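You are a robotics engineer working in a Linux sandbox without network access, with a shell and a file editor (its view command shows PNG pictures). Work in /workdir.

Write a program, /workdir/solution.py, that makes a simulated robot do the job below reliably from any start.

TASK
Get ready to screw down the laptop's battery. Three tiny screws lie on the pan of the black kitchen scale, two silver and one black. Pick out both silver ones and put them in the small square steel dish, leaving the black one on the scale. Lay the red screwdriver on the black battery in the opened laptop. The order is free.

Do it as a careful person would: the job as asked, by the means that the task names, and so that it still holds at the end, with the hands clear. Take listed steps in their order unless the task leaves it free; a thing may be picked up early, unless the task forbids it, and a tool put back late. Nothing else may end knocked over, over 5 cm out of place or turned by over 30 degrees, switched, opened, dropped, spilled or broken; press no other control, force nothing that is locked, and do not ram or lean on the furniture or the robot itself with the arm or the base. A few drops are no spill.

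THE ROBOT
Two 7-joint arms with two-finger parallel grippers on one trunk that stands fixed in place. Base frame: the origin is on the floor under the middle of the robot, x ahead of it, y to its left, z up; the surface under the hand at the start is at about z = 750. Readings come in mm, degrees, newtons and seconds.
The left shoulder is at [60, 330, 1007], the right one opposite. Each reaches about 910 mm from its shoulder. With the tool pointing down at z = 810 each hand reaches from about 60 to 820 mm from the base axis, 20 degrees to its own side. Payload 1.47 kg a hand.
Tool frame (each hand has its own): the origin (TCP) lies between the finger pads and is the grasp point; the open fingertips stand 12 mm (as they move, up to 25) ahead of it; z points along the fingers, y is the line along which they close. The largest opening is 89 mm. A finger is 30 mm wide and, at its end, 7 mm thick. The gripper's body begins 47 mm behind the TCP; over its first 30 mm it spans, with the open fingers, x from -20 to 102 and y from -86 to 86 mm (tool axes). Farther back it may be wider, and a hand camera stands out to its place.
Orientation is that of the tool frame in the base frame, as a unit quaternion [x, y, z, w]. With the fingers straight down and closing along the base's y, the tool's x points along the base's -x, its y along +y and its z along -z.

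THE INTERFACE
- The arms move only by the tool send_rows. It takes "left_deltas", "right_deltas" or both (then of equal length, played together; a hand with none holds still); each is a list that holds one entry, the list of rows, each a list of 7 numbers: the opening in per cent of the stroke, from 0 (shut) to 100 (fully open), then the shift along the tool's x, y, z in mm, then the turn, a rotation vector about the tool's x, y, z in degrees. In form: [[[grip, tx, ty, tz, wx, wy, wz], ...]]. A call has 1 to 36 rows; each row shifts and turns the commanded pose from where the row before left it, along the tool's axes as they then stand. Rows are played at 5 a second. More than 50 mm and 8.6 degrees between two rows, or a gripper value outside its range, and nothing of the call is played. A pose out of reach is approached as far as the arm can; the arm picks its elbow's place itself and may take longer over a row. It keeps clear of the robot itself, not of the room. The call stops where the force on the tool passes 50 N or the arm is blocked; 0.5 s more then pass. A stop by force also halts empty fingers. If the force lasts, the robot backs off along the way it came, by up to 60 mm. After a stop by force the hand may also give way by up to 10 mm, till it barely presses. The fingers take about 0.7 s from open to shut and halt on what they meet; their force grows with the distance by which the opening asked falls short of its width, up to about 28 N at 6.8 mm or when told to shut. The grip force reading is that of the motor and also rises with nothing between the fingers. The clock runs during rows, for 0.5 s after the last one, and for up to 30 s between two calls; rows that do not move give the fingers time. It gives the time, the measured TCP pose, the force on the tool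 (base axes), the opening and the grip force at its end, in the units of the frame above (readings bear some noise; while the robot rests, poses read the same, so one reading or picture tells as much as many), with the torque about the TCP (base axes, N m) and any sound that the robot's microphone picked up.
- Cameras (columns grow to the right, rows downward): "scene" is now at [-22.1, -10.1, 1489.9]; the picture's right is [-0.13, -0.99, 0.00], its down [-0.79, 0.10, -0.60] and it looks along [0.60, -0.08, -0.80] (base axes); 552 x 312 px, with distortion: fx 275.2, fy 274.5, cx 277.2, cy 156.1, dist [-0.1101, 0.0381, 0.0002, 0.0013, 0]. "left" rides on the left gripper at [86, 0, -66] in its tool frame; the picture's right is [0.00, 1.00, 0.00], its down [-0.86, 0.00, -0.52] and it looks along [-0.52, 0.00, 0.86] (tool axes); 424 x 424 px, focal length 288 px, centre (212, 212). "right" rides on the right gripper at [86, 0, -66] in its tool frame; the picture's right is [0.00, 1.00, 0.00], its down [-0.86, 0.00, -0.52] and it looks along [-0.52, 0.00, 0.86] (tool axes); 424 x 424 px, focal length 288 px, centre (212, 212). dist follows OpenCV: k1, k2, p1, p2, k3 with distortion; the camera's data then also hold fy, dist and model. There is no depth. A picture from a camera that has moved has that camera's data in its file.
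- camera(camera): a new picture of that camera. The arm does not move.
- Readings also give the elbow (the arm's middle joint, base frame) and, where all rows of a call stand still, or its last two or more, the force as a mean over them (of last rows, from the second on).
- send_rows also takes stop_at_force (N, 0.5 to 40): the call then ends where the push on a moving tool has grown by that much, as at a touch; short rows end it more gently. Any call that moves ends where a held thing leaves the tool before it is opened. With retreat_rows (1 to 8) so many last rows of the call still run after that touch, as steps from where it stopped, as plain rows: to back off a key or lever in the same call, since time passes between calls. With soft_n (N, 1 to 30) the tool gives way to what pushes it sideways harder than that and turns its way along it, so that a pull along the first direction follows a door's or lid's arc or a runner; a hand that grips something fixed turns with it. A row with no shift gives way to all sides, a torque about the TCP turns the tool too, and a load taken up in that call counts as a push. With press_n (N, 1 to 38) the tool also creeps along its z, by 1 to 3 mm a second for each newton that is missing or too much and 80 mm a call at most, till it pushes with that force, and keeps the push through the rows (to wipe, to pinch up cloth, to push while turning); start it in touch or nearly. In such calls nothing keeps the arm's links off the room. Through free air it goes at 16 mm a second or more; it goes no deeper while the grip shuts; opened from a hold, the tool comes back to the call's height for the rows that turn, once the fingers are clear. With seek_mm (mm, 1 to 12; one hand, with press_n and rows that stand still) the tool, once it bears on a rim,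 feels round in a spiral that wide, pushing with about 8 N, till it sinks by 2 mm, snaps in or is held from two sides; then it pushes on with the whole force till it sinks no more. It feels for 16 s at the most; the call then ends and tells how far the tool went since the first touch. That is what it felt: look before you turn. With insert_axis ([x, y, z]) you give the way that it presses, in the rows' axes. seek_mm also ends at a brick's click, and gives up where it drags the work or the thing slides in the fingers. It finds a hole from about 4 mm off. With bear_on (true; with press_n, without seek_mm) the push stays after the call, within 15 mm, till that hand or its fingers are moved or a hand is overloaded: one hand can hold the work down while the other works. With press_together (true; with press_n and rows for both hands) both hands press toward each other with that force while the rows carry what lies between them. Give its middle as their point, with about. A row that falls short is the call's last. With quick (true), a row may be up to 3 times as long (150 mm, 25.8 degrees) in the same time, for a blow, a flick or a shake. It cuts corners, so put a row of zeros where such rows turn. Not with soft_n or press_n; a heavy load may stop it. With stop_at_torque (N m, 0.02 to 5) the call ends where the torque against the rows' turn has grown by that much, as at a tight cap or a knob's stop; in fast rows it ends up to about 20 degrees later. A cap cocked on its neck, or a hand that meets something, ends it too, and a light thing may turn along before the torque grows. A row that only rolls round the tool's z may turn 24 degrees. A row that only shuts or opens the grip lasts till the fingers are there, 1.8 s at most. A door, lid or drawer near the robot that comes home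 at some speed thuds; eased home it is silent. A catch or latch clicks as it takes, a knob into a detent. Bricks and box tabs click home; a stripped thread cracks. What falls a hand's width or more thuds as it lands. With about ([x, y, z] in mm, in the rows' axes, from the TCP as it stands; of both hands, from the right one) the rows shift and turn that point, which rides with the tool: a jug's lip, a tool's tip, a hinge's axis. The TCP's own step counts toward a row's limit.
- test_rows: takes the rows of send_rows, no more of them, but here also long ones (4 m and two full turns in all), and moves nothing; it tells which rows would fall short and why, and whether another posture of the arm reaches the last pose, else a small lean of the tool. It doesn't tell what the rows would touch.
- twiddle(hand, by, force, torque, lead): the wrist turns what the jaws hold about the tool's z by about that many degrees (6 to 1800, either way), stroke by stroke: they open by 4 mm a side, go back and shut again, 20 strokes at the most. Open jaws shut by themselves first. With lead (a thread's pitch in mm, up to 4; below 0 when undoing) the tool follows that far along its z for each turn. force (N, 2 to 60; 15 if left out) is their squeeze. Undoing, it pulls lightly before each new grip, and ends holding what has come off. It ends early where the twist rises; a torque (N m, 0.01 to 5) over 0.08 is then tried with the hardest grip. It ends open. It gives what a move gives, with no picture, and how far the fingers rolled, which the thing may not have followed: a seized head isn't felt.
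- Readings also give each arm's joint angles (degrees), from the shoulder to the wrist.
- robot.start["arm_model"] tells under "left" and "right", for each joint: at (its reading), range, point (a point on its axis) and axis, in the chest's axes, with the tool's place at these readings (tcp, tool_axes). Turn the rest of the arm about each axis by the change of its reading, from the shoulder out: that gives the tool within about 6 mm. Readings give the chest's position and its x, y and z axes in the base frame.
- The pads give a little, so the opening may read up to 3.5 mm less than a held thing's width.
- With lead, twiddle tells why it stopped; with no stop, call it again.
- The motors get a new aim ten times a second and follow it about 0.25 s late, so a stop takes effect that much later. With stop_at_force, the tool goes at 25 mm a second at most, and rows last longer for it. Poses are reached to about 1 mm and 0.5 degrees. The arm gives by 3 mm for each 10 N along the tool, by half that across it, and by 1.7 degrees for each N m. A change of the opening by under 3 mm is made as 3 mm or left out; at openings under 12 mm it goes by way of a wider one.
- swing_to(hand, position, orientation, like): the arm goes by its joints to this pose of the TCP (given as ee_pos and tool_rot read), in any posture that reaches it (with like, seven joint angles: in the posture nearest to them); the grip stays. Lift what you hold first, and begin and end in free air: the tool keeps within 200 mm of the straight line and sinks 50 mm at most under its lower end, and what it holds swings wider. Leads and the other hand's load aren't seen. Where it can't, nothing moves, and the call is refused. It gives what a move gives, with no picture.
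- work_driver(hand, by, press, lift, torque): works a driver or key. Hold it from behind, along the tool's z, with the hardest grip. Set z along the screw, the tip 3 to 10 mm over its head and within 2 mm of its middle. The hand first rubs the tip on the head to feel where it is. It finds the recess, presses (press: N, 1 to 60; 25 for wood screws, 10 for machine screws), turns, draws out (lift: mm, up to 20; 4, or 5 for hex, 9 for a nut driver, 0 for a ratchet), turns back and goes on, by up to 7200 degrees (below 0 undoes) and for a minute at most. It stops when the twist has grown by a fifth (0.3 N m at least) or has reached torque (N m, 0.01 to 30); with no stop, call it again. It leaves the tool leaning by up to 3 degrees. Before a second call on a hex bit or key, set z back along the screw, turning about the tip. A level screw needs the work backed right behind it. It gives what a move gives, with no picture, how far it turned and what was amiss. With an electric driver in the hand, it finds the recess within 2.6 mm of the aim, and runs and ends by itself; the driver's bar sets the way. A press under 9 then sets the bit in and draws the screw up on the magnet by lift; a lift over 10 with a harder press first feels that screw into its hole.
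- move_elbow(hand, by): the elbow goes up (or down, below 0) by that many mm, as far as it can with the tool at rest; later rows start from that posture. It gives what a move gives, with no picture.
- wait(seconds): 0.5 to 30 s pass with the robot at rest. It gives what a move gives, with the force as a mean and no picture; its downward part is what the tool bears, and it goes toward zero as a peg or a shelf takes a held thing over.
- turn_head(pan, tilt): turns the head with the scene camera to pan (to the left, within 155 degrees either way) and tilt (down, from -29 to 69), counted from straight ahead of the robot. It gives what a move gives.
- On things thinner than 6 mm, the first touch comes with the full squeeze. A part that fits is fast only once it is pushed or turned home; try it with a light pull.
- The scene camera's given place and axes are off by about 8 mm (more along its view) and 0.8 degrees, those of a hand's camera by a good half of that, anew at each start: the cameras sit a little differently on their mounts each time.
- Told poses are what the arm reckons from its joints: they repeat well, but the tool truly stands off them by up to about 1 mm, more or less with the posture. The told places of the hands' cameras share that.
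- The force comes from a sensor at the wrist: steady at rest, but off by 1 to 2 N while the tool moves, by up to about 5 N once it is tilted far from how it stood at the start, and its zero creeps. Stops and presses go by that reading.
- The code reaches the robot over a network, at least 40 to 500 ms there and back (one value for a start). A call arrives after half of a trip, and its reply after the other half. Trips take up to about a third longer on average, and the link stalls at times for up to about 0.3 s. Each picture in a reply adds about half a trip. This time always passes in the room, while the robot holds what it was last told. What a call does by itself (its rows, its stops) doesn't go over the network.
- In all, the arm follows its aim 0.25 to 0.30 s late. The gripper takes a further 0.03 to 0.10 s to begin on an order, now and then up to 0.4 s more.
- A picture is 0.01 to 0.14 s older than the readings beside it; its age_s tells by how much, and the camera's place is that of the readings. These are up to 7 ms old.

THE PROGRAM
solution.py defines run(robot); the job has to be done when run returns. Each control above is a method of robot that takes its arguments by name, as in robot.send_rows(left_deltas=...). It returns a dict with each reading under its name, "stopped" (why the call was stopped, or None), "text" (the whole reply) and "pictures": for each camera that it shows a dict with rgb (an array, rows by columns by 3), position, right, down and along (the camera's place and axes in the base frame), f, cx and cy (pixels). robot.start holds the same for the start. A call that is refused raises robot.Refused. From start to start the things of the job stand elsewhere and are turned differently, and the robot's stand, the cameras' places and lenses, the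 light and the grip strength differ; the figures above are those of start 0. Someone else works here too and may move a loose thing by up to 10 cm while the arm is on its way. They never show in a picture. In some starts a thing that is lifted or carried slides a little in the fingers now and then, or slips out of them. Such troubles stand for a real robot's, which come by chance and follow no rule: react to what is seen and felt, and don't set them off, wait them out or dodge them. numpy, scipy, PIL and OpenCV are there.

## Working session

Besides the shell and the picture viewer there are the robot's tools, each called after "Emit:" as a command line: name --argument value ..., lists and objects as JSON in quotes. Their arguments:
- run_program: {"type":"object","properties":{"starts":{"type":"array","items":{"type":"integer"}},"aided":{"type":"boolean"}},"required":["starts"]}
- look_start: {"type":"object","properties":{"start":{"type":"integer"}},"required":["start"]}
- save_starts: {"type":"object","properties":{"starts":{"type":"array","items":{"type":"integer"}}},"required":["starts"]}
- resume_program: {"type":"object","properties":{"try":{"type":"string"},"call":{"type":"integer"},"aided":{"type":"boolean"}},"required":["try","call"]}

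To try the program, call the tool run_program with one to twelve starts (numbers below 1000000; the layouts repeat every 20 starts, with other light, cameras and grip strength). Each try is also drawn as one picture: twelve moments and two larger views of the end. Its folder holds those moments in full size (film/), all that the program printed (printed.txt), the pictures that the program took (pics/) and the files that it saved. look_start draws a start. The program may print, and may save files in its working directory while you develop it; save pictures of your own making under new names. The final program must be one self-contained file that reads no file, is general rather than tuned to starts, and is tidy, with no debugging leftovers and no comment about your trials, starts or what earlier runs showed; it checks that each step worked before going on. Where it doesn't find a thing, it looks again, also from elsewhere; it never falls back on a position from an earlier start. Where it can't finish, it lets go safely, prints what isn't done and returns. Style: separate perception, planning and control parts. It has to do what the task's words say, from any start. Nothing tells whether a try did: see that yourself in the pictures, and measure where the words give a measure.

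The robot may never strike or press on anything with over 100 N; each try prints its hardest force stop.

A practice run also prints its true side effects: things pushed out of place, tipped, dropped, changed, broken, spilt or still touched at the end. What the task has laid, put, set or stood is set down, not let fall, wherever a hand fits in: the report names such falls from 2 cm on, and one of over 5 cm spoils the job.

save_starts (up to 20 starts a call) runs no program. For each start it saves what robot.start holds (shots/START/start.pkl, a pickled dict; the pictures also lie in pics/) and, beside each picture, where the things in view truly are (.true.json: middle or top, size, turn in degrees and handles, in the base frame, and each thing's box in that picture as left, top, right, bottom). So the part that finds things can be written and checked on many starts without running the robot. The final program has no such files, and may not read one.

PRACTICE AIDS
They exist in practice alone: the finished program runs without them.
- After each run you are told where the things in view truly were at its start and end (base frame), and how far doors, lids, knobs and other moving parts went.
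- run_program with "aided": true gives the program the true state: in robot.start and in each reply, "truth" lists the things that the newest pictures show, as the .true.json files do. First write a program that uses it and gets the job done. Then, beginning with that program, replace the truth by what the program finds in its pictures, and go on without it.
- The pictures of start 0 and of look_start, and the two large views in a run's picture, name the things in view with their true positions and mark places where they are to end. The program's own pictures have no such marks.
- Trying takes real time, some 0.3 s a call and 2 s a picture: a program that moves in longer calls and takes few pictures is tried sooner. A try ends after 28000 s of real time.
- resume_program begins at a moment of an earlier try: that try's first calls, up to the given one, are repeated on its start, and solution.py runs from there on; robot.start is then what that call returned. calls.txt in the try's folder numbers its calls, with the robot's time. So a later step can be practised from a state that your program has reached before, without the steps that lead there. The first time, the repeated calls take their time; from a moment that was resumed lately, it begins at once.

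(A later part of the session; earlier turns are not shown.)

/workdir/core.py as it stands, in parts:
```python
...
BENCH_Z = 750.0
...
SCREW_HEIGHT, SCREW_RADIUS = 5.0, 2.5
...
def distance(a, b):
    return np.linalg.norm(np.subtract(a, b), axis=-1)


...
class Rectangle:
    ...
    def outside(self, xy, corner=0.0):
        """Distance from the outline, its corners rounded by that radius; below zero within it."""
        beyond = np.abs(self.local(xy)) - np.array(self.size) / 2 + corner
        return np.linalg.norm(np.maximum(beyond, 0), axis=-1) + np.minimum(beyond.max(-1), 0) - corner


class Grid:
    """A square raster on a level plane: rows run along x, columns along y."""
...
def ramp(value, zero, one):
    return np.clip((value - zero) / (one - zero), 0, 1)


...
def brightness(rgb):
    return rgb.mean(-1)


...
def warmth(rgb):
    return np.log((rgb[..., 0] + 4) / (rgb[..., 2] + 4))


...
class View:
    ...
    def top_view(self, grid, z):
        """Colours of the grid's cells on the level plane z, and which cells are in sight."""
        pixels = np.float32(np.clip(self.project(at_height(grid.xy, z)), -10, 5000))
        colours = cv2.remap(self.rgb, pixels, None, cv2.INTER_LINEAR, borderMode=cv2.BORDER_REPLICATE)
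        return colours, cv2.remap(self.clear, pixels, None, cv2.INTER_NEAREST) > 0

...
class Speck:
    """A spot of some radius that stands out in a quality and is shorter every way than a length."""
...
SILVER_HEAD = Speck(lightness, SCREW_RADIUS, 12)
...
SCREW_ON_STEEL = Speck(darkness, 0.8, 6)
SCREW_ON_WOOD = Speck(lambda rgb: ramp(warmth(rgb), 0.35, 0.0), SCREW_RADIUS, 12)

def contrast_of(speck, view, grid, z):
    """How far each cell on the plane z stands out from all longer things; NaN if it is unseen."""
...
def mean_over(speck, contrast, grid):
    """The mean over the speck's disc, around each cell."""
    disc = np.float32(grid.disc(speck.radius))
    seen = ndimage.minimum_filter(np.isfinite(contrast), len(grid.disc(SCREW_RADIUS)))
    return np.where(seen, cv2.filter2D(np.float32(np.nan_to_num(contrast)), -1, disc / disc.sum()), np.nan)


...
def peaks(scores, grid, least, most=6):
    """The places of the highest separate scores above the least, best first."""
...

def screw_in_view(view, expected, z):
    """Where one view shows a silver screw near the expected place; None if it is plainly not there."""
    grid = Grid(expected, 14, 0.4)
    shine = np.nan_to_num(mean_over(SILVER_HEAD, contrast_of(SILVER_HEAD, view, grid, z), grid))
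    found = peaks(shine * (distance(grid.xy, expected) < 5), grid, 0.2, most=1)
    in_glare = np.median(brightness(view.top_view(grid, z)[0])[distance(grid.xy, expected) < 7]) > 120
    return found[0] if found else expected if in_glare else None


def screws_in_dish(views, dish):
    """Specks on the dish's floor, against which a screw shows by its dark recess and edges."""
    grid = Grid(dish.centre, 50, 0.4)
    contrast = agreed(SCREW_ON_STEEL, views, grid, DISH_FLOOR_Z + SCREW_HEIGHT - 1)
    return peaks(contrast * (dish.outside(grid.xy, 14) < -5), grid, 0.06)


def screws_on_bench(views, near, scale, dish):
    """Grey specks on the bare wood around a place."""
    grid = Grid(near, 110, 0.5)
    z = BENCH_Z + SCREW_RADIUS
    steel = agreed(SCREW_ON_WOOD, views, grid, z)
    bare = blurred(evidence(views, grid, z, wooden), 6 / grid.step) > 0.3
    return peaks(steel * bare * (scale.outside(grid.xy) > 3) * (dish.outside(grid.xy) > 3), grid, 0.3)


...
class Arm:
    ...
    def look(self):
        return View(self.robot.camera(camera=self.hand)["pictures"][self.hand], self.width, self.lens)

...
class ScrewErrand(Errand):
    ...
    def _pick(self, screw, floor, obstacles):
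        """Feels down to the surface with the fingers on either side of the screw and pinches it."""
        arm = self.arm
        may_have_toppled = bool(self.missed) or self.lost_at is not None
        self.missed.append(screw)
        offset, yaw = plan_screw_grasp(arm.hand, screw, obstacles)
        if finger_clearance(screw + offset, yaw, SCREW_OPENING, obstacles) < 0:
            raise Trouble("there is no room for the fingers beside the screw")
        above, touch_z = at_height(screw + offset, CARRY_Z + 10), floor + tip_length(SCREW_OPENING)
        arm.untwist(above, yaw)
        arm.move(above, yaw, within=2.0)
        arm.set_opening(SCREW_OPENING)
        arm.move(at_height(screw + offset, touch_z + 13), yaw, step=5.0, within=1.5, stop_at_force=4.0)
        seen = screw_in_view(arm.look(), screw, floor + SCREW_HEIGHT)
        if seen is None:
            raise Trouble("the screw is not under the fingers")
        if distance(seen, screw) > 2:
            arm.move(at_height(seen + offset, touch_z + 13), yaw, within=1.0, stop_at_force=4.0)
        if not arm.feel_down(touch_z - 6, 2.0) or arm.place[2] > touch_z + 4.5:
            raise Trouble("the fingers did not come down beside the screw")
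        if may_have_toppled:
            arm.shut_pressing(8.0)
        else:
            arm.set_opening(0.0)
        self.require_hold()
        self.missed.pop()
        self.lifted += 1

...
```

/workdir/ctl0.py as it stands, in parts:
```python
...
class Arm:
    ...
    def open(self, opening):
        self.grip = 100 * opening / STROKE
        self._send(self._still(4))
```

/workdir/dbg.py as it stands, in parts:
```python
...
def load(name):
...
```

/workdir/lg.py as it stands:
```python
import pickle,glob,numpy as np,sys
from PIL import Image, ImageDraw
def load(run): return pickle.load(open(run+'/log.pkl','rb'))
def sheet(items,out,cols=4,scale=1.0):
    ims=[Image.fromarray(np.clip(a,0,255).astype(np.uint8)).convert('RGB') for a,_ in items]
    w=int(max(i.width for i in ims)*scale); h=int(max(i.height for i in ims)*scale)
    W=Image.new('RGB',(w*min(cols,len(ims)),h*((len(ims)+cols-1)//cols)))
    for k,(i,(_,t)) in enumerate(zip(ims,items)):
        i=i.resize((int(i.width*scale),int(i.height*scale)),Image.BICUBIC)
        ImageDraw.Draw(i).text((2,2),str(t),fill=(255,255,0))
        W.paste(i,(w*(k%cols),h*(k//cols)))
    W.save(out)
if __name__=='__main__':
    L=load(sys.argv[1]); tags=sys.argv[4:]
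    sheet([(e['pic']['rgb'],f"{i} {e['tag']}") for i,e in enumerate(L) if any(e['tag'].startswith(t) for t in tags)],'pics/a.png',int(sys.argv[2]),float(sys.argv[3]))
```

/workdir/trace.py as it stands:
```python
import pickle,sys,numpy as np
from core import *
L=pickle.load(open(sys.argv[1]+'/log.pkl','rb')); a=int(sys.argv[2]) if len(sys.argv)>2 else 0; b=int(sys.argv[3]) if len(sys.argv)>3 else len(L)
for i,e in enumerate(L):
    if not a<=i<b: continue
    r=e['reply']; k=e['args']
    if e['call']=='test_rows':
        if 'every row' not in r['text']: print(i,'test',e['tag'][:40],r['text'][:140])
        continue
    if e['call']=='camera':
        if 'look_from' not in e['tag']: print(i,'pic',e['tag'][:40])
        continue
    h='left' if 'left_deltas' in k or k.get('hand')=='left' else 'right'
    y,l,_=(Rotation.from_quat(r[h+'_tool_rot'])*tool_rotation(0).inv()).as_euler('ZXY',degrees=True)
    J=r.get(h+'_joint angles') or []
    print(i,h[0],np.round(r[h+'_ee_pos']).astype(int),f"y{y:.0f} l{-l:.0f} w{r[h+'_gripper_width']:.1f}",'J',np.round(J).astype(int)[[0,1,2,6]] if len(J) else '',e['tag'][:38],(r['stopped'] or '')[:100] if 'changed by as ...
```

```bash
cd /workdir && cat t33.py; echo ------; cat inject.py; echo ------; cat wrap.py; echo -----; cat dbg.py; echo -----; cat result.py; ls runs | tail -20
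```

```text
from dbg import *
import pickle
G=pickle.load(open('bench.pkl','rb'))
S={'cur':SCREW_ON_WOOD,'r1.5':Speck(SCREW_ON_WOOD.quality,1.5,10),'warm':Speck(lambda rgb:-warmth(rgb),2.0,10)}
for n,i,vs,c,sc,di in G:
    for v in vs: v.rgb=v.rgb.astype(np.float32)
    grid=Grid(c,110,0.5); z=BENCH_Z+2.5
    bare = blurred(evidence(vs, grid, z, wooden), 6 / grid.step) > 0.3
    m=bare * (sc.outside(grid.xy) > 3) * (di.outside(grid.xy) > 3)
    out=[]
    for k,s in S.items():
        a=agreed(s,vs,grid,z)*m
        ps=peaks(a,grid,0.0,2)
        out.append(k+' '+' '.join(f"{np.int64(p)}{a[tuple(np.int64(np.round((p-grid.xy[0,0])/0.5)))]:.2f}" for p in ps))
    print(n,i,len(vs),' | '.join(out),flush=True)
------

# ---- development: fault injection ----
import inspect as _inspect
_move = Arm.move
_done = set()
def _faulty_move(self, place, yaw=None, lean=0.0, step=40.0, within=3.0, **options):
    caller = _inspect.stack(0)[1].function
    key = int(self.robot.start['pictures']['left']['rgb'].sum())
    if caller in ('_put_in_dish', '_lay') and caller not in _done and self.holds():
        _done.add(caller)
        part = {'_put_in_dish': SCREW_PARTS, '_lay': DRIVER_PARTS}[caller]
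        part = part[key % len(part)]
        _move(self, self.place + part * (np.asarray(place) - self.place), self.yaw + part * (yaw - self.yaw), part * lean, step, within)
        self.set_opening(self.width + 12); self.set_opening(0.0)
        print('INJECTED', caller, part, np.round(self.place))
        raise Trouble('injected')
    _move(self, place, yaw, lean, step, within, **options)
Arm.move = _faulty_move
SCREW_PARTS = (0.02, 0.15, 0.3, 0.45, 0.6, 0.75, 0.7)
DRIVER_PARTS = (0.05, 0.3, 0.4, 0.5)
------


# ---- development wrapper ----
import pickle as _pickle
_lenses = []
_Lens = Lens
def Lens():
    _lenses.append(_Lens()); return _lenses[-1]
class _Logged:
    def __init__(self, robot):
        self._r = robot; self.start = robot.start; self.Refused = robot.Refused
        self.log = [dict(call='start', args={}, reply=robot.start, tag='start')]; self.tag = ''
    def __getattr__(self, name):
        def call(**k):
            import inspect
            where = '<'.join(f.function for f in inspect.stack(0)[1:9] if f.function not in ('run', 'exec', '_play', 'carry_out', '<dictcomp>', '<module>', '<genexpr>', 'step'))
            try: r = getattr(self._r, name)(**k)
            except self.Refused as e:
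                self.log.append(dict(call='test_rows', args=k, reply=dict(text='REFUSED ' + name + ' ' + str(e)), tag=where)); raise
            self.log.append(dict(call=name, args=k, reply=r, tag=where, lens={h: (l.gains, l.mount.copy()) for h, l in zip(('left', 'right'), _lenses)}))
            return r
        return call
_run = run
def run(robot):
    robot = _Logged(robot)
    try: _run(robot)
    finally: _pickle.dump(robot.log, open('log.pkl', 'wb'))
-----
import pickle,glob,numpy as np
from core import *
from lg import sheet
np.set_printoptions(precision=1,suppress=True,linewidth=200)
def load(name):
    run=glob.glob(f'runs/{name}')[0]; L=pickle.load(open(run+'/log.pkl','rb')); V=[]; width={}; fin=[e['lens'] for e in L if 'lens' in e][-1]
    for i,e in enumerate(L):
        r=e['reply']
        for h in('left','right'):
            if h+'_gripper_width' in r: width[h]=r[h+'_gripper_width']
        if e['call']=='camera':
            h=e['args']['camera']; l=Lens(); l.gains,l.mount=fin[h]
            v=View(r['pictures'][h],width[h],l); v.i,v.tag,v.hand,v.truth=i,e['tag'],h,r.get('truth'); V.append(v)
    return L,V
def top(v,c,half,z,step):
    g=Grid(c,half,step); im,ok=v.top_view(g,z); im[~ok]=(0,0,80); return im*1.3
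-----
import sys,glob,json,os,re,numpy as np,cv2
from PIL import Image
from lg import sheet
# the last look into the dish and the last look at the pan of each try, from the pictures the program took
items=[]
runs=sorted(sum((glob.glob(f'runs/{p}*') for p in sys.argv[1:]),[]),key=lambda r:int(r.split('start')[1]))
for run in runs:
    P=[]
    for f in sorted(glob.glob(run+'/pics/*right.png')):
        j=f[:-4]+'.json'
        if os.path.exists(j): P.append((f,json.load(open(j))))
    z=lambda p:p[1]['position'][2]
    dish=[p for p in P if abs(z(p)-901)<4]; pan=[p for p in P if abs(z(p)-946)<4]
    name=run.split('start')[1]
    if dish: items.append((np.array(Image.open(dish[-2][0]))[35:175,142:282].repeat(2,0).repeat(2,1),name))
    if pan: items.append((cv2.resize(np.array(Image.open(pan[-2][0]))[0:330,47:377],(280,280),interpolation=cv2.INTER_AREA)*1.4,name))
sheet(items,'pics/a.png',6,1.0)
015_start4093
015_start5094
015_start6095
015_start7096
015_start8097
015_start9098
016_start2
017_start10
017_start2
017_start9
018_start2
018_start3
018_start5
018_start9
019_start73
019_start74
019_start80
019_start82
019_start86
019_start88
```

```bash
cd /workdir && cp core.py core_v4.py && python - <<'EOF'
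s=open('core.py').read()
s=s.replace("SCREW_ON_WOOD = Speck(lambda rgb: ramp(warmth(rgb), 0.35, 0.0), SCREW_RADIUS, 12)","SCREW_ON_WOOD = Speck(lambda rgb: ramp(warmth(rgb), 0.35, 0.0), 1.5, 10)")
s=s.replace("* (dish.outside(grid.xy) > 3), grid, 0.3)","* (dish.outside(grid.xy) > 3), grid, 0.2)")
open('core.py','w').write(s)
EOF
cat > t34.py <<'EOF'
from dbg import *
import glob
for run in sorted(glob.glob('runs/01[6-9]*')+glob.glob('runs/01[1-3]*')):
    try: L,V=load(run.split('/')[1])
    except Exception as e: continue
    for v in V:
        if v.hand=='right' and '_pick' in v.tag:
            r=L[v.i]['reply']
            pos=None
            for e in L[v.i::-1]:
                if 'right_ee_pos' in e['reply']: pos=np.array(e['reply']['right_ee_pos']); break
            if pos[2]<797:
                g=Grid(pos[:2],14,0.4); z=BENCH_Z+5
                out=[]
                for sp,zz in ((SILVER_HEAD,z),(SCREW_ON_WOOD,z),(SCREW_ON_WOOD,z-2.5)):
                    sh=np.nan_to_num(mean_over(sp,contrast_of(sp,v,g,zz),g))
                    ps=peaks(sh*(distance(g.xy,pos[:2])<12),g,0,2)
                    out.append(' '.join(f"{p-pos[:2]}{sh[tuple(np.int64(np.round((p-g.xy[0,0])/0.4)))]:.2f}" for p in ps))
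                print(run,v.i,pos,' | '.join(out),flush=True)
    del L,V
EOF
python t34.py
```

```text
runs/013_start72 214 [ 435.7 -119.   787.5] [0.4 0.4]0.30 [9.6 6.8]0.07 | [0.4 0.4]0.84 [7.6 6.4]0.02 | [-1.6  0. ]0.84 [5.6 6. ]0.02
runs/013_start74 221 [383.  -99.6 787.8] [0.4 8.8]0.42 [-5.6 -6.8]0.16 | [ 0.  10.8]0.00 | 
runs/013_start74 293 [380.5 -97.9 788.4] [2.4 7.2]0.84 [-2.4 -9.2]0.14 | [2.8 6.4]0.26 | [2.4 4.8]0.26
runs/013_start75 233 [ 469.7 -173.5  788.4] [0.8 0.4]0.65 [-5.2 -8. ]0.15 | [1.2 0.4]0.83 [-7.2 -8.8]0.00 | [-0.8 -0.4]0.83 [-8.  -8.8]0.00
runs/013_start76 213 [ 389.8 -190.8  788.5] [1.6 0.4]0.39 [-11.6   1.6]0.04 | [1.2 0. ]0.75 [-3.6  5.2]0.00 | [-0.4 -0.8]0.76 [10.   6.4]0.01
runs/013_start77 225 [ 495.3 -255.   787.9] [0.4 0. ]0.91 [11.6 -1.2]0.07 | [ 1.6 -0.4]0.71 [-0.4  6.4]0.00 | [-0.4 -0.8]0.69 [-5.2  6.8]0.00
runs/019_start73 233 [ 457.3 -208.5  787.7] [-0.4  0. ]0.59 [-11.2  -4. ]0.25 | [0. 0.]0.80 [6.8 2. ]0.00 | [-2.  -0.4]0.82 [4.8 1.6]0.00
runs/019_start80 271 [ 457.9 -160.8  788.4] [-1.6  3.6]0.25 [-6.  -6.8]0.19 | [-1.2  2.4]0.55 [7.2 8. ]0.01 | [-1.2  0. ]0.56 [7.6 5.6]0.01
runs/019_start88 608 [ 382.3 -124.8  787.3] [-1.6  0.4]0.08 [-7.2 -4. ]0.03 | [0.  0.4]0.33 [4.4 6. ]0.07 | [-2.  -0.8]0.34 [2.4 4.8]0.09
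```

```bash
cd /workdir && python - <<'EOF'
s=open('core.py').read()
old=s[s.index("def screw_in_view("):s.index("def screws_in_dish(")]
new='''def screw_in_view(view, expected, floor):
    """Where one view shows a silver screw near the expected place; None if it is plainly not there."""
    grid, z = Grid(expected, 14, 0.4), floor + SCREW_HEIGHT
    specks = [SILVER_HEAD, SCREW_ON_WOOD] if floor == BENCH_Z else [SILVER_HEAD]
    scores = [mean_over(speck, contrast_of(speck, view, grid, z), grid) for speck in specks]
    found = peaks(np.nan_to_num(scores).max(0) * (distance(grid.xy, expected) < 5), grid, 0.2, most=1)
    in_glare = np.median(brightness(view.top_view(grid, z)[0])[distance(grid.xy, expected) < 7]) > 120
    return found[0] if found else expected if in_glare else None


'''
s=s.replace(old,new)
s=s.replace("seen = screw_in_view(arm.look(), screw, floor + SCREW_HEIGHT)","seen = screw_in_view(arm.look(), screw, floor)")
open('core.py','w').write(s)
EOF
diff core_v4.py core.py; awk 'length>108' core.py; cat core.py wrap.py inject.py > solution.py; python -c "import solution"
```

```text
395c395
< SCREW_ON_WOOD = Speck(lambda rgb: ramp(warmth(rgb), 0.35, 0.0), SCREW_RADIUS, 12)
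---
> SCREW_ON_WOOD = Speck(lambda rgb: ramp(warmth(rgb), 0.35, 0.0), 1.5, 10)
507c507
< def screw_in_view(view, expected, z):
---
> def screw_in_view(view, expected, floor):
509,511c509,512
<     grid = Grid(expected, 14, 0.4)
<     shine = np.nan_to_num(mean_over(SILVER_HEAD, contrast_of(SILVER_HEAD, view, grid, z), grid))
<     found = peaks(shine * (distance(grid.xy, expected) < 5), grid, 0.2, most=1)
---
>     grid, z = Grid(expected, 14, 0.4), floor + SCREW_HEIGHT
>     specks = [SILVER_HEAD, SCREW_ON_WOOD] if floor == BENCH_Z else [SILVER_HEAD]
>     scores = [mean_over(speck, contrast_of(speck, view, grid, z), grid) for speck in specks]
>     found = peaks(np.nan_to_num(scores).max(0) * (distance(grid.xy, expected) < 5), grid, 0.2, most=1)
529c530
<     return peaks(steel * bare * (scale.outside(grid.xy) > 3) * (dish.outside(grid.xy) > 3), grid, 0.3)
---
>     return peaks(steel * bare * (scale.outside(grid.xy) > 3) * (dish.outside(grid.xy) > 3), grid, 0.2)
1082c1083
<         seen = screw_in_view(arm.look(), screw, floor + SCREW_HEIGHT)
---
>         seen = screw_in_view(arm.look(), screw, floor)
```

Emit:
run_program --starts '[88,80,73,77,75,76]'

```text
start 88: the program ran to its end; ended at 604 s after 362 calls; force stops 0; side effects: none; picture: runs/020_start88/film.png
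truly, at the start (base frame, mm): steel screw dish middle [484.0, -400.0, 765.0], turned 6.0 degrees; red precision screwdriver middle [625.0, 174.0, 762.0], turned -94.0 degrees; fitted laptop battery middle [705.0, 69.0, 764.0], turned -94.0 degrees; laptop bottom cover middle [660.0, -407.0, 752.0], turned -95.0 degrees; bit holder cover middle [809.0, -327.0, 794.0], turned -90.0 degrees; kitchen scale middle [430.0, 0.0, 759.0], turned -90.0 degrees; red screwdriver's swivel cap middle [620.0, 99.0, 762.0], turned to -0.0 degrees (shut 0.0, open 360.0); screwdriver bit holder middle [830.0, -263.0, 777.0], turned -90.0 degrees; kitchen scale tare button middle [344.0, -55.0, 769.0], slid to -0.0 (shut 0.0, open 2.0); cleaning toothbrush middle [779.0, -161.0, 758.0], turned 20.0 degrees; orange screwdriver middle [728.0, -120.0, 758.0], turned -7.0 degrees; loose rubber foot middle [766.0, -144.0, 753.0], turned 10.0 degrees; mains adapter middle [838.0, -480.0, 765.0], turned -93.0 degrees; orange screwdriver's swivel cap middle [791.0, -128.0, 761.0], turned to 0.0 degrees (shut 0.0, open 360.0); spray nozzle middle [929.0, -218.0, 882.0], slid to -0.0 (shut 0.0, open 2.0); contact cleaner can middle [927.0, -217.0, 812.0], turned 10.0 degrees
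truly, at the end (base frame, mm): steel screw dish middle [485.0, -400.0, 765.0], turned 6.0 degrees; red precision screwdriver middle [699.0, 83.0, 777.0], turned -94.0 degrees; fitted laptop battery middle [705.0, 69.0, 764.0], turned -94.0 degrees; screw box lid middle [665.0, 495.0, 855.0], turned to 125.6 degrees (shut 0.0, open 185.0); laptop bottom cover middle [660.0, -407.0, 752.0], turned -95.0 degrees; compartment screw box middle [700.0, 351.0, 767.0], turned -76.0 degrees; kitchen scale middle [430.0, 0.0, 759.0], turned -90.0 degrees
truly, parts that move: red screwdriver's swivel cap turns from 0 (shut) to 360 (open) degrees: -0 at the start, -0 to -0 on the way, 0 at the end; kitchen scale tare button slides from 0 (shut) to 2 (open) mm: -0 at the start, -0 to -0 on the way, -0 at the end; orange screwdriver's swivel cap turns from 0 (shut) to 360 (open) degrees: 0 at the start, 0 to 0 on the way, -0 at the end; spray nozzle slides from 0 (shut) to 2 (open) mm: -0 at the start, -0 to -0 on the way, -0 at the end; laptop screen turns from 0 (shut) to 130 (open) degrees: -0 at the start, -0 to -0 on the way, -0 at the end; right laptop fan turns from 0 (shut) to 360 (open) degrees: 0 at the start, 0 to 0 on the way, -0 at the end; left laptop fan turns from 0 (shut) to 360 (open) degrees: 0 at the start, 0 to 0 on the way, -0 at the end; top tower drawer slides from 0 (shut) to 105 (open) mm: 0 at the start, 0 to 0 on the way, 0 at the end
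INJECTED _lay 0.05 [630. 152. 812.]
Trouble in trying to lay the red screwdriver on the battery: injected
INJECTED _put_in_dish 0.6 [ 422. -271.  816.]
Trouble in trying to put both silver screws in the dish: injected
Trouble in trying to put both silver screws in the dish: the hand was stopped on its way
Done: lay the red screwdriver on the battery
Done: put both silver screws in the dish

start 80: the program ran to its end; ended at 329 s after 255 calls; force stops 0; side effects: none; picture: runs/020_start80/film.png
truly, at the start (base frame, mm): steel screw dish middle [434.0, -318.0, 765.0], turned 171.0 degrees; red precision screwdriver middle [625.0, 124.0, 762.0], turned -94.0 degrees; fitted laptop battery middle [705.0, 19.0, 764.0], turned -94.0 degrees; kitchen scale middle [430.0, -50.0, 759.0], turned -90.0 degrees; red screwdriver's swivel cap middle [620.0, 49.0, 762.0], turned to -0.0 degrees (shut 0.0, open 360.0); kitchen scale tare button middle [344.0, -105.0, 769.0], slid to -0.0 (shut 0.0, open 2.0); laptop screen middle [758.0, 29.0, 754.0], turned to -0.0 degrees (shut 0.0, open 130.0); compartment screw box middle [701.0, 301.0, 767.0], turned -76.0 degrees; opened laptop middle [758.0, 29.0, 762.0], turned -94.0 degrees; woven work mat middle [756.0, -27.0, 751.0], turned -90.0 degrees; foil-wrapped SSD middle [764.0, -62.0, 764.0], turned -95.0 degrees; large hinge plate middle [676.0, 353.0, 754.0], turned -73.0 degrees; port board middle [672.0, 370.0, 755.0], turned 25.0 degrees; screw box lid middle [665.0, 445.0, 855.0], turned to 125.6 degrees (shut 0.0, open 185.0); port board middle [694.0, 360.0, 754.0], turned 7.0 degrees; left laptop fan middle [829.0, 106.0, 766.0], turned to 0.0 degrees (shut 0.0, open 360.0)
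truly, at the end (base frame, mm): steel screw dish middle [499.0, -291.0, 765.0], turned 171.0 degrees; red precision screwdriver middle [697.0, 35.0, 777.0], turned -94.0 degrees; fitted laptop battery middle [705.0, 19.0, 764.0], turned -94.0 degrees; screw box lid middle [665.0, 445.0, 855.0], turned to 125.6 degrees (shut 0.0, open 185.0); kitchen scale middle [430.0, -50.0, 759.0], turned -90.0 degrees; laptop bottom cover middle [659.0, -457.0, 752.0], turned -95.0 degrees; compartment screw box middle [701.0, 301.0, 767.0], turned -76.0 degrees
truly, parts that move: red screwdriver's swivel cap turns from 0 (shut) to 360 (open) degrees: -0 at the start, -0.1 to -0 on the way, -0.1 at the end; kitchen scale tare button slides from 0 (shut) to 2 (open) mm: -0 at the start, -0 to -0 on the way, -0 at the end; laptop screen turns from 0 (shut) to 130 (open) degrees: -0 at the start, -0 to -0 on the way, -0 at the end; screw box lid turns from 0 (shut) to 185 (open) degrees: 125.6 at the start, 125.6 to 125.6 on the way, 125.6 at the end; left laptop fan turns from 0 (shut) to 360 (open) degrees: 0 at the start, 0 to 0 on the way, -0 at the end; middle tower drawer slides from 0 (shut) to 105 (open) mm: 0 at the start, 0 to 0 on the way, 0 at the end; right laptop fan turns from 0 (shut) to 360 (open) degrees: 0 at the start, 0 to 0 on the way, -0 at the end; fourth tower drawer slides from 0 (shut) to 105 (open) mm: 0 at the start, 0 to 0 on the way, 0 at the end
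INJECTED _lay 0.4 [654.  72. 814.]
Trouble in trying to lay the red screwdriver on the battery: injected
INJECTED _put_in_dish 0.02 [476. -88. 816.]
Trouble in trying to put both silver screws in the dish: injected
Done: lay the red screwdriver on the battery
Done: put both silver screws in the dish

start 73: the program ran to its end; ended at 405 s after 250 calls; force stops 0; side effects: none; picture: runs/020_start73/film.png
truly, at the start (base frame, mm): steel screw dish middle [439.0, -353.0, 765.0], turned 79.0 degrees; red precision screwdriver middle [675.0, 174.0, 762.0], turned -94.0 degrees; fitted laptop battery middle [755.0, 69.0, 764.0], turned -94.0 degrees; kitchen scale middle [480.0, 0.0, 759.0], turned -90.0 degrees; kitchen scale tare button middle [394.0, -55.0, 769.0], slid to -0.0 (shut 0.0, open 2.0); red screwdriver's swivel cap middle [670.0, 99.0, 762.0], turned to -0.0 degrees (shut 0.0, open 360.0)
truly, at the end (base frame, mm): steel screw dish middle [379.0, -345.0, 765.0], turned 78.0 degrees; red precision screwdriver middle [747.0, 84.0, 777.0], turned -93.0 degrees; fitted laptop battery middle [755.0, 69.0, 764.0], turned -94.0 degrees; kitchen scale tare button middle [394.0, -55.0, 769.0], slid to -0.0 (shut 0.0, open 2.0); screw box lid middle [715.0, 495.0, 855.0], turned to 125.6 degrees (shut 0.0, open 185.0); laptop bottom cover middle [709.0, -407.0, 752.0], turned -95.0 degrees; kitchen scale middle [480.0, 0.0, 759.0], turned -90.0 degrees
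truly, parts that move: kitchen scale tare button slides from 0 (shut) to 2 (open) mm: -0 at the start, -0 to -0 on the way, -0 at the end; red screwdriver's swivel cap turns from 0 (shut) to 360 (open) degrees: -0 at the start, -0 to -0 on the way, 0 at the end; laptop screen turns from 0 (shut) to 130 (open) degrees: -0 at the start, -0 to -0 on the way, -0 at the end; right laptop fan turns from 0 (shut) to 360 (open) degrees: 0 at the start, 0 to 0 on the way, -0 at the end; left laptop fan turns from 0 (shut) to 360 (open) degrees: 0 at the start, 0 to 0 on the way, -0 at the end; orange screwdriver's swivel cap turns from 0 (shut) to 360 (open) degrees: 0 at the start, 0 to 0 on the way, -0 at the end; fourth tower drawer slides from 0 (shut) to 105 (open) mm: 0 at the start, 0 to 0 on the way, 0 at the end; screw box lid turns from 0 (shut) to 185 (open) degrees: 125.6 at the start, 125.6 to 125.6 on the way, 125.6 at the end
INJECTED _lay 0.4 [700. 121. 812.]
Trouble in trying to lay the red screwdriver on the battery: injected
INJECTED _put_in_dish 0.15 [507. -54. 816.]
Trouble in trying to put both silver screws in the dish: injected
Done: lay the red screwdriver on the battery
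Done: put both silver screws in the dish

start 77: the program ran to its end; ended at 449 s after 283 calls; force stops 0; side effects: none; picture: runs/020_start77/film.png
truly, at the start (base frame, mm): steel screw dish middle [524.0, -409.0, 765.0], turned -166.0 degrees; red precision screwdriver middle [675.0, 174.0, 762.0], turned -94.0 degrees; fitted laptop battery middle [755.0, 69.0, 764.0], turned -94.0 degrees; kitchen scale tare button middle [394.0, -55.0, 769.0], slid to -0.0 (shut 0.0, open 2.0); kitchen scale middle [480.0, 0.0, 759.0], turned -90.0 degrees; red screwdriver's swivel cap middle [670.0, 99.0, 762.0], turned to -0.0 degrees (shut 0.0, open 360.0)
truly, at the end (base frame, mm): steel screw dish middle [524.0, -409.0, 765.0], turned -166.0 degrees; red precision screwdriver middle [748.0, 84.0, 777.0], turned -94.0 degrees; fitted laptop battery middle [755.0, 69.0, 764.0], turned -94.0 degrees; screw box lid middle [715.0, 495.0, 855.0], turned to 125.6 degrees (shut 0.0, open 185.0); laptop bottom cover middle [709.0, -407.0, 752.0], turned -95.0 degrees; kitchen scale middle [480.0, 0.0, 759.0], turned -90.0 degrees
truly, parts that move: kitchen scale tare button slides from 0 (shut) to 2 (open) mm: -0 at the start, -0 to -0 on the way, -0 at the end; red screwdriver's swivel cap turns from 0 (shut) to 360 (open) degrees: -0 at the start, -2.7 to -0 on the way, -2.7 at the end; laptop screen turns from 0 (shut) to 130 (open) degrees: -0 at the start, -0 to -0 on the way, -0 at the end; right laptop fan turns from 0 (shut) to 360 (open) degrees: 0 at the start, 0 to 0 on the way, 0 at the end; left laptop fan turns from 0 (shut) to 360 (open) degrees: 0 at the start, 0 to 0 on the way, 0 at the end; top tower drawer slides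 from 0 (shut) to 105 (open) mm: 0 at the start, 0 to 0 on the way, 0 at the end; fourth tower drawer slides from 0 (shut) to 105 (open) mm: 0 at the start, 0 to 0 on the way, 0 at the end; screw box lid turns from 0 (shut) to 185 (open) degrees: 125.6 at the start, 125.6 to 125.6 on the way, 125.6 at the end
INJECTED _lay 0.3 [692. 129. 812.]
Trouble in trying to lay the red screwdriver on the battery: injected
INJECTED _put_in_dish 0.6 [ 477. -236.  814.]
Trouble in trying to put both silver screws in the dish: injected
Done: lay the red screwdriver on the battery
Done: put both silver screws in the dish

start 75: the program ran to its end; ended at 444 s after 283 calls; force stops 1, the hardest at 50 N; side effects: none; picture: runs/020_start75/film.png
truly, at the start (base frame, mm): steel screw dish middle [537.0, -279.0, 765.0], turned 14.0 degrees; red precision screwdriver middle [675.0, 224.0, 762.0], turned -94.0 degrees; fitted laptop battery middle [755.0, 119.0, 764.0], turned -94.0 degrees; kitchen scale middle [480.0, 50.0, 759.0], turned -90.0 degrees; kitchen scale tare button middle [394.0, -5.0, 769.0], slid to -0.0 (shut 0.0, open 2.0); red screwdriver's swivel cap middle [670.0, 149.0, 762.0], turned to -0.0 degrees (shut 0.0, open 360.0); laptop bottom cover middle [709.0, -357.0, 752.0], turned -95.0 degrees
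truly, at the end (base frame, mm): steel screw dish middle [538.0, -279.0, 765.0], turned 14.0 degrees; red precision screwdriver middle [748.0, 135.0, 777.0], turned -94.0 degrees; fitted laptop battery middle [755.0, 119.0, 764.0], turned -94.0 degrees; kitchen scale middle [480.0, 50.0, 759.0], turned -90.0 degrees; screw box lid middle [715.0, 545.0, 855.0], turned to 125.6 degrees (shut 0.0, open 185.0); kitchen scale tare button middle [394.0, -5.0, 769.0], slid to -0.0 (shut 0.0, open 2.0); laptop bottom cover middle [709.0, -357.0, 752.0], turned -95.0 degrees
truly, parts that move: kitchen scale tare button slides from 0 (shut) to 2 (open) mm: -0 at the start, -0 to -0 on the way, -0 at the end; red screwdriver's swivel cap turns from 0 (shut) to 360 (open) degrees: -0 at the start, -0.1 to -0 on the way, -0.1 at the end; laptop screen turns from 0 (shut) to 130 (open) degrees: -0 at the start, -0 to -0 on the way, -0 at the end; right laptop fan turns from 0 (shut) to 360 (open) degrees: 0 at the start, 0 to 0 on the way, 0 at the end; orange screwdriver's swivel cap turns from 0 (shut) to 360 (open) degrees: 0 at the start, 0 to 0 on the way, 0 at the end; left laptop fan turns from 0 (shut) to 360 (open) degrees: 0 at the start, 0 to 0 on the way, 0 at the end; middle tower drawer slides from 0 (shut) to 105 (open) mm: 0 at the start, 0 to 0 on the way, 0 at the end; second tower drawer slides from 0 (shut) to 105 (open) mm: 0 at the start, 0 to 0 on the way, 0 at the end
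INJECTED _lay 0.05 [677. 203. 812.]
Trouble in trying to lay the red screwdriver on the battery: injected
INJECTED _put_in_dish 0.3 [454. -88. 816.]
Trouble in trying to put both silver screws in the dish: injected
Done: lay the red screwdriver on the battery
Done: put both silver screws in the dish

start 76: the program ran to its end; ended at 425 s after 260 calls; force stops 0; side effects: none; picture: runs/020_start76/film.png
truly, at the start (base frame, mm): steel screw dish middle [372.0, -338.0, 765.0], turned -167.0 degrees; red precision screwdriver middle [625.0, 174.0, 762.0], turned -94.0 degrees; fitted laptop battery middle [705.0, 69.0, 764.0], turned -94.0 degrees; kitchen scale middle [430.0, 0.0, 759.0], turned -90.0 degrees; red screwdriver's swivel cap middle [620.0, 99.0, 762.0], turned to -0.0 degrees (shut 0.0, open 360.0); kitchen scale tare button middle [344.0, -55.0, 769.0], slid to -0.0 (shut 0.0, open 2.0); compartment screw box middle [701.0, 351.0, 767.0], turned -76.0 degrees; screw box lid middle [665.0, 495.0, 855.0], turned to 125.6 degrees (shut 0.0, open 185.0); laptop screen middle [758.0, 79.0, 754.0], turned to -0.0 degrees (shut 0.0, open 130.0); opened laptop middle [758.0, 79.0, 762.0], turned -94.0 degrees
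truly, at the end (base frame, mm): steel screw dish middle [372.0, -338.0, 765.0], turned -167.0 degrees; red precision screwdriver middle [660.0, 133.0, 776.0], turned -95.0 degrees; fitted laptop battery middle [705.0, 69.0, 764.0], turned -94.0 degrees; screw box lid middle [665.0, 495.0, 855.0], turned to 125.6 degrees (shut 0.0, open 185.0); kitchen scale tare button middle [344.0, -55.0, 769.0], slid to -0.0 (shut 0.0, open 2.0); laptop bottom cover middle [659.0, -407.0, 752.0], turned -95.0 degrees; large hinge plate middle [676.0, 403.0, 754.0], turned -73.0 degrees; compartment screw box middle [701.0, 351.0, 767.0], turned -76.0 degrees; kitchen scale middle [430.0, 0.0, 759.0], turned -90.0 degrees
truly, parts that move: red screwdriver's swivel cap turns from 0 (shut) to 360 (open) degrees: -0 at the start, -0.4 to -0 on the way, -0.2 at the end; kitchen scale tare button slides from 0 (shut) to 2 (open) mm: -0 at the start, -0 to -0 on the way, -0 at the end; screw box lid turns from 0 (shut) to 185 (open) degrees: 125.6 at the start, 125.6 to 125.6 on the way, 125.6 at the end; laptop screen turns from 0 (shut) to 130 (open) degrees: -0 at the start, -0 to -0 on the way, -0 at the end; right laptop fan turns from 0 (shut) to 360 (open) degrees: 0 at the start, 0 to 0 on the way, 0 at the end; left laptop fan turns from 0 (shut) to 360 (open) degrees: 0 at the start, 0 to 0 on the way, 0 at the end; top tower drawer slides from 0 (shut) to 105 (open) mm: 0 at the start, 0 to 0 on the way, 0 at the end; fourth tower drawer slides from 0 (shut) to 105 (open) mm: 0 at the start, 0 to 0 on the way, 0 at the end
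INJECTED _lay 0.5 [660. 112. 814.]
Trouble in trying to lay the red screwdriver on the battery: injected
INJECTED _put_in_dish 0.45 [ 418. -156.  816.]
Trouble in trying to put both silver screws in the dish: injected
Done: lay the red screwdriver on the battery
Done: put both silver screws in the dish
```

```bash
cd /workdir && python trace.py runs/020_start75 | grep -n -i -E "force|stop" | head -20; python - <<'EOF'
import pickle
for n in ('75','88'):
    L=pickle.load(open(f'/workdir/runs/020_start{n}/log.pkl','rb'))
    for i,e in enumerate(L):
        r=e['reply']
        if r.get('stopped') and 'stop_at_force' not in e['args'] or (r.get('stopped') and ('50' in r['stopped'] or 'feel_down' not in e['tag'])):
            print(n,i,e['call'],e['tag'],r['stopped'],r.get('right_ee_pos'),r.get('left_ee_pos'),r.get('right_wrist_force'))
EOF
```

```text
134:241 r [448 -72 776] y-146 l-0 w1.6 J [38 18 -4 -2] shut_pressing<_pick<_repeat_step stopped in row 1 (right hand): the force on the tool passed its limit at 50 N (the readings are from 
75 241 send_rows shut_pressing<_pick<_repeat_step stopped in row 1 (right hand): the force on the tool passed its limit at 50 N (the readings are from after the stop); the commanded pose is now the measured one [448.2, -72.0, 775.9] [401.1, 339.2, 1049.7] [0.0, -0.5, 2.0]
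88 241 send_rows move<_faulty_move<rise_to<_put_in_dish<_repeat_step stopped in row 4 (right hand): the held thing left the tool; the commanded pose is now the measured one [425.8, -257.6, 813.0] [400.7, 339.0, 1049.8] [-0.6, 1.0, -0.3]
```

```bash
cd /workdir && python result.py 020 && cat trace.py
```

```text
import pickle,sys,numpy as np
from core import *
L=pickle.load(open(sys.argv[1]+'/log.pkl','rb')); a=int(sys.argv[2]) if len(sys.argv)>2 else 0; b=int(sys.argv[3]) if len(sys.argv)>3 else len(L)
for i,e in enumerate(L):
    if not a<=i<b: continue
    r=e['reply']; k=e['args']
    if e['call']=='test_rows':
        if 'every row' not in r['text']: print(i,'test',e['tag'][:40],r['text'][:140])
        continue
    if e['call']=='camera':
        if 'look_from' not in e['tag']: print(i,'pic',e['tag'][:40])
        continue
    h='left' if 'left_deltas' in k or k.get('hand')=='left' else 'right'
    y,l,_=(Rotation.from_quat(r[h+'_tool_rot'])*tool_rotation(0).inv()).as_euler('ZXY',degrees=True)
    J=r.get(h+'_joint angles') or []
    print(i,h[0],np.round(r[h+'_ee_pos']).astype(int),f"y{y:.0f} l{-l:.0f} w{r[h+'_gripper_width']:.1f}",'J',np.round(J).astype(int)[[0,1,2,6]] if len(J) else '',e['tag'][:38],(r['stopped'] or '')[:100] if 'changed by as much' not in (r['stopped'] or '') else 'TOUCH','SHORT' if 'out of reach' in r['text'] else '')
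```

```bash
cd /workdir && python trace.py runs/020_start75 228 262; python - <<'EOF'
import pickle
L=pickle.load(open(f'/workdir/runs/020_start75/log.pkl','rb'))
for i in range(237,245):
    e=L[i]; print(i,e['call'],{k:v for k,v in e['args'].items() if 'deltas' not in k}); print('   ',e['reply']['text'][:900].replace('\n',' | '))
EOF
python trace.py runs/020_start88 228 250
```

```text
230 r [454 -88 851] y-24 l0 w88.8 J [  24    8    8 -124] move<_faulty_move<look_from<_views_aro  
232 r [445 -75 827] y-146 l0 w88.8 J [38 11 -5 -2] move<_faulty_move<_pick<_repeat_step  
233 r [446 -75 827] y-146 l0 w21.6 J [38 11 -5 -2] set_opening<_pick<_repeat_step  
234 r [445 -75 786] y-146 l0 w21.6 J [38 16 -4 -2] move<_faulty_move<_pick<_repeat_step  
235 r [446 -74 789] y-147 l-0 w21.6 J [38 16 -4 -1] move<_faulty_move<_pick<_repeat_step  
236 pic look<_pick<_repeat_step
237 r [448 -72 788] y-146 l-0 w21.6 J [38 16 -4 -2] move<_faulty_move<_pick<_repeat_step  
238 r [448 -72 775] y-146 l-0 w21.6 J [38 18 -4 -2] advance<feel_down<_pick<_repeat_step TOUCH 
239 r [448 -72 776] y-146 l-0 w21.6 J [38 18 -4 -2] advance<feel_down<_pick<_repeat_step  
240 r [448 -72 775] y-146 l-0 w21.6 J [38 18 -4 -2] shut_pressing<_pick<_repeat_step  
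241 r [448 -72 776] y-146 l-0 w1.6 J [38 18 -4 -2] shut_pressing<_pick<_repeat_step stopped in row 1 (right hand): the force on the tool passed its limit at 50 N (the readings are from 
242 r [449 -72 816] y-146 l-0 w1.6 J [38 13 -4 -1] move<_faulty_move<rise_to<_put_in_dish  
243 r [ 502 -287  816] y-166 l-0 w1.6 J [ 21  10 -15 -12] move<_faulty_move<_put_in_dish<_repeat  
244 pic look<_put_in_dish<_repeat_step
245 r [ 534 -267  816] y-166 l-0 w1.6 J [ 21  15 -14 -10] move<_faulty_move<_put_in_dish<_repeat  
246 pic look<_put_in_dish<_repeat_step
247 r [ 535 -267  780] y-166 l-0 w1.6 J [ 20  20 -13 -12] advance<feel_down<_put_in_dish<_repeat TOUCH 
248 r [ 534 -267  781] y-166 l-0 w1.6 J [ 20  20 -13 -12] advance<feel_down<_put_in_dish<_repeat  
249 r [ 535 -267  781] y-166 l-0 w12.9 J [ 20  20 -13 -12] set_opening<_put_in_dish<_repeat_step  
250 r [ 534 -268  836] y-166 l-0 w12.9 J [ 21  12 -14 -10] advance<_put_in_dish<_repeat_step  
251 r [ 534 -268  836] y-166 l-0 w88.8 J [ 21  12 -14 -10] set_opening<_look_in_dish<_repeat_step  
253 r [ 564 -314  834] y-54 l0 w88.8 J [   2   17    0 -125] move<_faulty_move<look_from<_views_aro  
256 r [ 492 -284  834] y-174 l-0 w88.8 J [ 16   5 -10  -1] move<_faulty_move<look_from<_views_aro  
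259 r [ 555 -238  835] y66 l0 w88.8 J [ 32  18 -22 118] move<_faulty_move<look_from<_views_aro  
237 send_rows {'stop_at_force': 4.0}
    time: 367.2 | left_ee_pos: [401.1, 339.2, 1049.7] | left_tool_rot: [0.708, -0.707, 0.001, 0.001] | left_wrist_force: [0.4, 0.1, 0.2] | left_wrist_torque: [-0.03, 0.06, 0.01] | left_gripper_width: 88.8 | left_grasp_force: 0.0 | left_joint angles: [-0.4, -27.0, -1.0, 129.0, -0.3, 78.0, -91.1] | left_elbow: [-25.9, 330.0, 1292.1] | right_ee_pos: [447.5, -72.4, 787.8] | right_tool_rot: [0.957, 0.291, 0.004, -0.001] | right_wrist_force: [0.0, 0.3, 0.1] | right_wrist_torque: [-0.03, -0.01, -0.01] | right_gripper_width: 21.6 | right_grasp_force: 0.1 | right_joint angles: [37.9, 16.0, -4.2, 130.0, 2.0, 33.6, -1.6] | right_elbow: [166.1, -251.9, 1274.1] | right joints allow a turn about the tool's z of: [220.0, -220.0] | chest position: [0.0, 0.1, 1007.0] | chest axes: [[1.0, 0.0, 0.0], [0.0, 1.0, 0.0], [0.0, 0.0, 1.0]] | head pan, tilt: [6.6, 48.6]
238 send_rows {'stop_at_force': 2.0}
    time: 369.7 | left_ee_pos: [401.1, 339.2, 1049.7] | left_tool_rot: [0.708, -0.707, 0.001, 0.001] | left_wrist_force: [0.5, -0.1, 0.3] | left_wrist_torque: [0.0, 0.07, 0.01] | left_gripper_width: 88.8 | left_grasp_force: 0.0 | left_joint angles: [-0.4, -27.0, -1.0, 129.0, -0.3, 78.0, -91.1] | left_elbow: [-25.9, 330.0, 1292.1] | right_ee_pos: [447.5, -72.4, 775.4] | right_tool_rot: [0.957, 0.291, 0.004, -0.001] | right_wrist_force: [0.4, 0.4, 0.6] | right_wrist_torque: [-0.04, 0.03, 0.0] | right_gripper_width: 21.6 | right_grasp_force: 0.1 | right_joint angles: [37.7, 17.8, -4.0, 130.0, 2.3, 31.8, -1.8] | right_elbow: [172.1, -248.0, 1270.0] | right joints allow a turn about the tool's z of: [220.0, -220.0] | chest position: [0.0, 0.1, 1007.0] | chest axes: [[1.0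, 0.0, 0.0], [0.0, 1.0, 0.0], [0.0, 0.0, 1.0]] | head pan, tilt: [6.6, 48.6] | stopped in row 8 (right hand): the force on the tool changed by as much as was asked; the c
239 send_rows {}
    time: 370.8 | left_ee_pos: [401.1, 339.2, 1049.7] | left_tool_rot: [0.708, -0.707, 0.001, 0.001] | left_wrist_force: [0.5, -0.1, 0.3] | left_wrist_torque: [0.0, 0.07, 0.01] | left_gripper_width: 88.8 | left_grasp_force: 0.1 | left_joint angles: [-0.4, -27.0, -1.0, 129.0, -0.3, 78.0, -91.1] | left_elbow: [-25.9, 330.0, 1292.1] | right_ee_pos: [447.5, -72.5, 776.4] | right_tool_rot: [0.957, 0.291, 0.004, -0.001] | right_wrist_force: [0.1, 0.3, 0.3] | right_wrist_torque: [-0.03, 0.01, 0.0] | right_gripper_width: 21.6 | right_grasp_force: 0.0 | right_joint angles: [37.8, 17.6, -4.0, 130.1, 2.2, 31.9, -1.8] | right_elbow: [172.1, -248.0, 1270.0] | right joints allow a turn about the tool's z of: [220.0, -220.0] | chest position: [0.0, 0.1, 1007.0] | chest axes: [[1.0, 0.0, 0.0], [0.0, 1.0, 0.0], [0.0, 0.0, 1.0]] | head pan, tilt: [6.6, 48.6]
240 send_rows {'press_n': 8.0}
    time: 372.5 | left_ee_pos: [400.9, 339.2, 1049.8] | left_tool_rot: [0.708, -0.707, 0.001, 0.001] | left_wrist_force: [0.5, -0.1, 0.2] | left_mean force: [0.51, -0.16, 0.26] | left_wrist_torque: [0.0, 0.08, 0.01] | left_gripper_width: 88.8 | left_grasp_force: 0.0 | left_joint angles: [-0.4, -27.0, -1.0, 129.0, -0.3, 78.0, -91.1] | left_elbow: [-25.9, 330.0, 1292.1] | right_ee_pos: [447.6, -72.1, 775.3] | right_tool_rot: [0.957, 0.291, 0.002, 0.0] | right_wrist_force: [-2.9, -1.5, 7.3] | right_mean force: [-2.7, -1.48, 7.21] | right_wrist_torque: [-0.15, 0.13, 0.01] | right_gripper_width: 21.6 | right_grasp_force: 0.1 | right_joint angles: [37.7, 17.9, -4.0, 129.8, 2.3, 32.1, -1.8] | right_elbow: [173.0, -246.8, 1270.0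] | right joints allow a turn about the tool's z of: [220.0, -220.0] | chest position: [-0.1, 0.1, 1007.0] | chest axes: [[1.0, 0.0, 0.0002], [0.0, 1.0, 0.0], [-0.0002, 0.0, 1.0]] | head pan, tilt: [6.6, 48.6]
241 send_rows {'press_n': 8.0}
    time: 373.6 | left_ee_pos: [401.1, 339.2, 1049.7] | left_tool_rot: [0.708, -0.707, 0.001, 0.001] | left_wrist_force: [0.6, -0.1, 0.1] | left_wrist_torque: [0.01, 0.08, 0.01] | left_gripper_width: 88.8 | left_grasp_force: 0.1 | left_joint angles: [-0.4, -27.0, -1.0, 129.0, -0.3, 78.0, -91.1] | left_elbow: [-25.9, 330.0, 1292.1] | right_ee_pos: [448.2, -72.0, 775.9] | right_tool_rot: [0.957, 0.291, 0.002, 0.0] | right_wrist_force: [0.0, -0.5, 2.0] | right_wrist_torque: [-0.04, 0.0, 0.0] | right_gripper_width: 1.6 | right_grasp_force: 24.3 | right_joint angles: [37.7, 18.0, -4.0, 129.6, 2.2, 32.3, -1.8] | right_elbow: [173.0, -246.8, 1270.0] | right joints allow a turn about the tool's z of: [220.0, -220.0] | chest position: [0.0, 0.1, 1007.0] | chest axes: [[1.0, 0.0, 0.0], [0.0, 1.0, 0.0], [0.0, 0.0, 1.0]] | head pan, tilt: [6.6, 48.6] | stops so far: 1, the hardest at 50 N | stopped in row 1 (right hand): the force on the tool pas
242 send_rows {}
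    time: 375.3 | left_ee_pos: [401.1, 339.2, 1049.7] | left_tool_rot: [0.708, -0.707, 0.001, 0.001] | left_wrist_force: [0.5, 0.0, 0.4] | left_wrist_torque: [-0.02, 0.07, 0.01] | left_gripper_width: 88.8 | left_grasp_force: 0.0 | left_joint angles: [-0.4, -27.0, -1.0, 129.0, -0.3, 78.0, -91.1] | left_elbow: [-25.9, 330.0, 1292.1] | right_ee_pos: [448.6, -72.1, 815.7] | right_tool_rot: [0.957, 0.291, 0.001, 0.0] | right_wrist_force: [-0.1, 0.2, 0.0] | right_wrist_torque: [-0.03, -0.02, -0.01] | right_gripper_width: 1.6 | right_grasp_force: 23.9 | right_joint angles: [37.6, 12.7, -4.1, 128.6, 1.5, 38.6, -1.3] | right_elbow: [154.2, -262.2, 1281.0] | right joints allow a turn about the tool's z of: [220.0, -180.0] | chest position: [0.0, 0.1, 1007.0] | chest axes: [[1.0, 0.0, 0.0], [0.0, 1.0, 0.0], [0.0, 0.0, 1.0]] | head pan, tilt: [6.6, 48.6] | stops so far: 1, the hardest at 50 N
243 send_rows {}
    time: 378.2 | left_ee_pos: [401.1, 339.1, 1049.8] | left_tool_rot: [-0.707, 0.707, -0.001, -0.001] | left_wrist_force: [0.5, -0.1, 0.3] | left_wrist_torque: [0.01, 0.07, 0.02] | left_gripper_width: 88.8 | left_grasp_force: 0.2 | left_joint angles: [-0.4, -27.0, -1.0, 129.0, -0.3, 78.0, -91.1] | left_elbow: [-25.9, 330.0, 1292.1] | right_ee_pos: [502.4, -287.4, 815.8] | right_tool_rot: [0.993, 0.122, -0.002, 0.001] | right_wrist_force: [-0.3, 0.3, 0.4] | right_wrist_torque: [-0.04, -0.04, 0.0] | right_gripper_width: 1.6 | right_grasp_force: 24.1 | right_joint angles: [20.9, 9.7, -15.4, 133.2, 4.0, 37.7, -11.5] | right_elbow: [158.1, -307.9, 1287.2] | right joints allow a turn about the tool's z of: [220.0, -170.0] | chest position: [0.0, 0.1, 1007.0] | chest axes: [[1.0, 0.0, 0.0], [0.0, 1.0, 0.0], [0.0, 0.0, 1.0]] | head pan, tilt: [6.6, 48.6] | stops so far: 1, the hardest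 at 50 N
244 camera {'camera': 'right'}
    taken
230 r [ 422 -271  850] y-46 l-0 w88.8 J [  22   -9  -12 -123] move<_faulty_move<look_from<_views_aro  
232 r [ 423 -258  826] y-169 l-0 w88.8 J [13 -5 -2  1] move<_faulty_move<_pick<_repeat_step  
233 r [ 423 -259  826] y-169 l-0 w22.4 J [13 -5 -2  1] set_opening<_pick<_repeat_step  
234 r [ 423 -258  788] y-169 l-0 w22.4 J [13  2 -2  0] move<_faulty_move<_pick<_repeat_step  
235 pic look<_pick<_repeat_step
236 r [ 426 -257  789] y-169 l0 w22.4 J [13  2 -2  0] move<_faulty_move<_pick<_repeat_step  
237 r [ 426 -258  775] y-169 l0 w22.4 J [13  5 -2  0] advance<feel_down<_pick<_repeat_step TOUCH 
238 r [ 426 -257  776] y-169 l0 w22.4 J [13  4 -2  0] advance<feel_down<_pick<_repeat_step  
239 r [ 426 -258  775] y-169 l0 w22.4 J [13  5 -2  0] shut_pressing<_pick<_repeat_step  
240 r [ 427 -258  775] y-169 l-0 w1.6 J [13  5 -2  0] shut_pressing<_pick<_repeat_step  
241 r [ 426 -258  813] y-169 l-0 w0.0 J [13 -2 -2  0] move<_faulty_move<rise_to<_put_in_dish stopped in row 4 (right hand): the held thing left the tool; the commanded pose is now the measured  
242 r [ 426 -258  836] y-169 l-0 w0.0 J [13 -6 -2  0] advance<_back_off<_safely<_repeat_step  
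243 r [ 426 -258  836] y-169 l-0 w88.8 J [13 -6 -2  0] set_opening<_back_off<_safely<_repeat_  
245 r [ 500 -442  834] y-69 l0 w88.8 J [  -2    9  -13 -128] move<_faulty_move<look_from<_views_aro  
248 r [ 440 -393  834] y171 l-0 w88.8 J [  4  -4 -13   1] move<_faulty_move<look_from<_views_aro  
```

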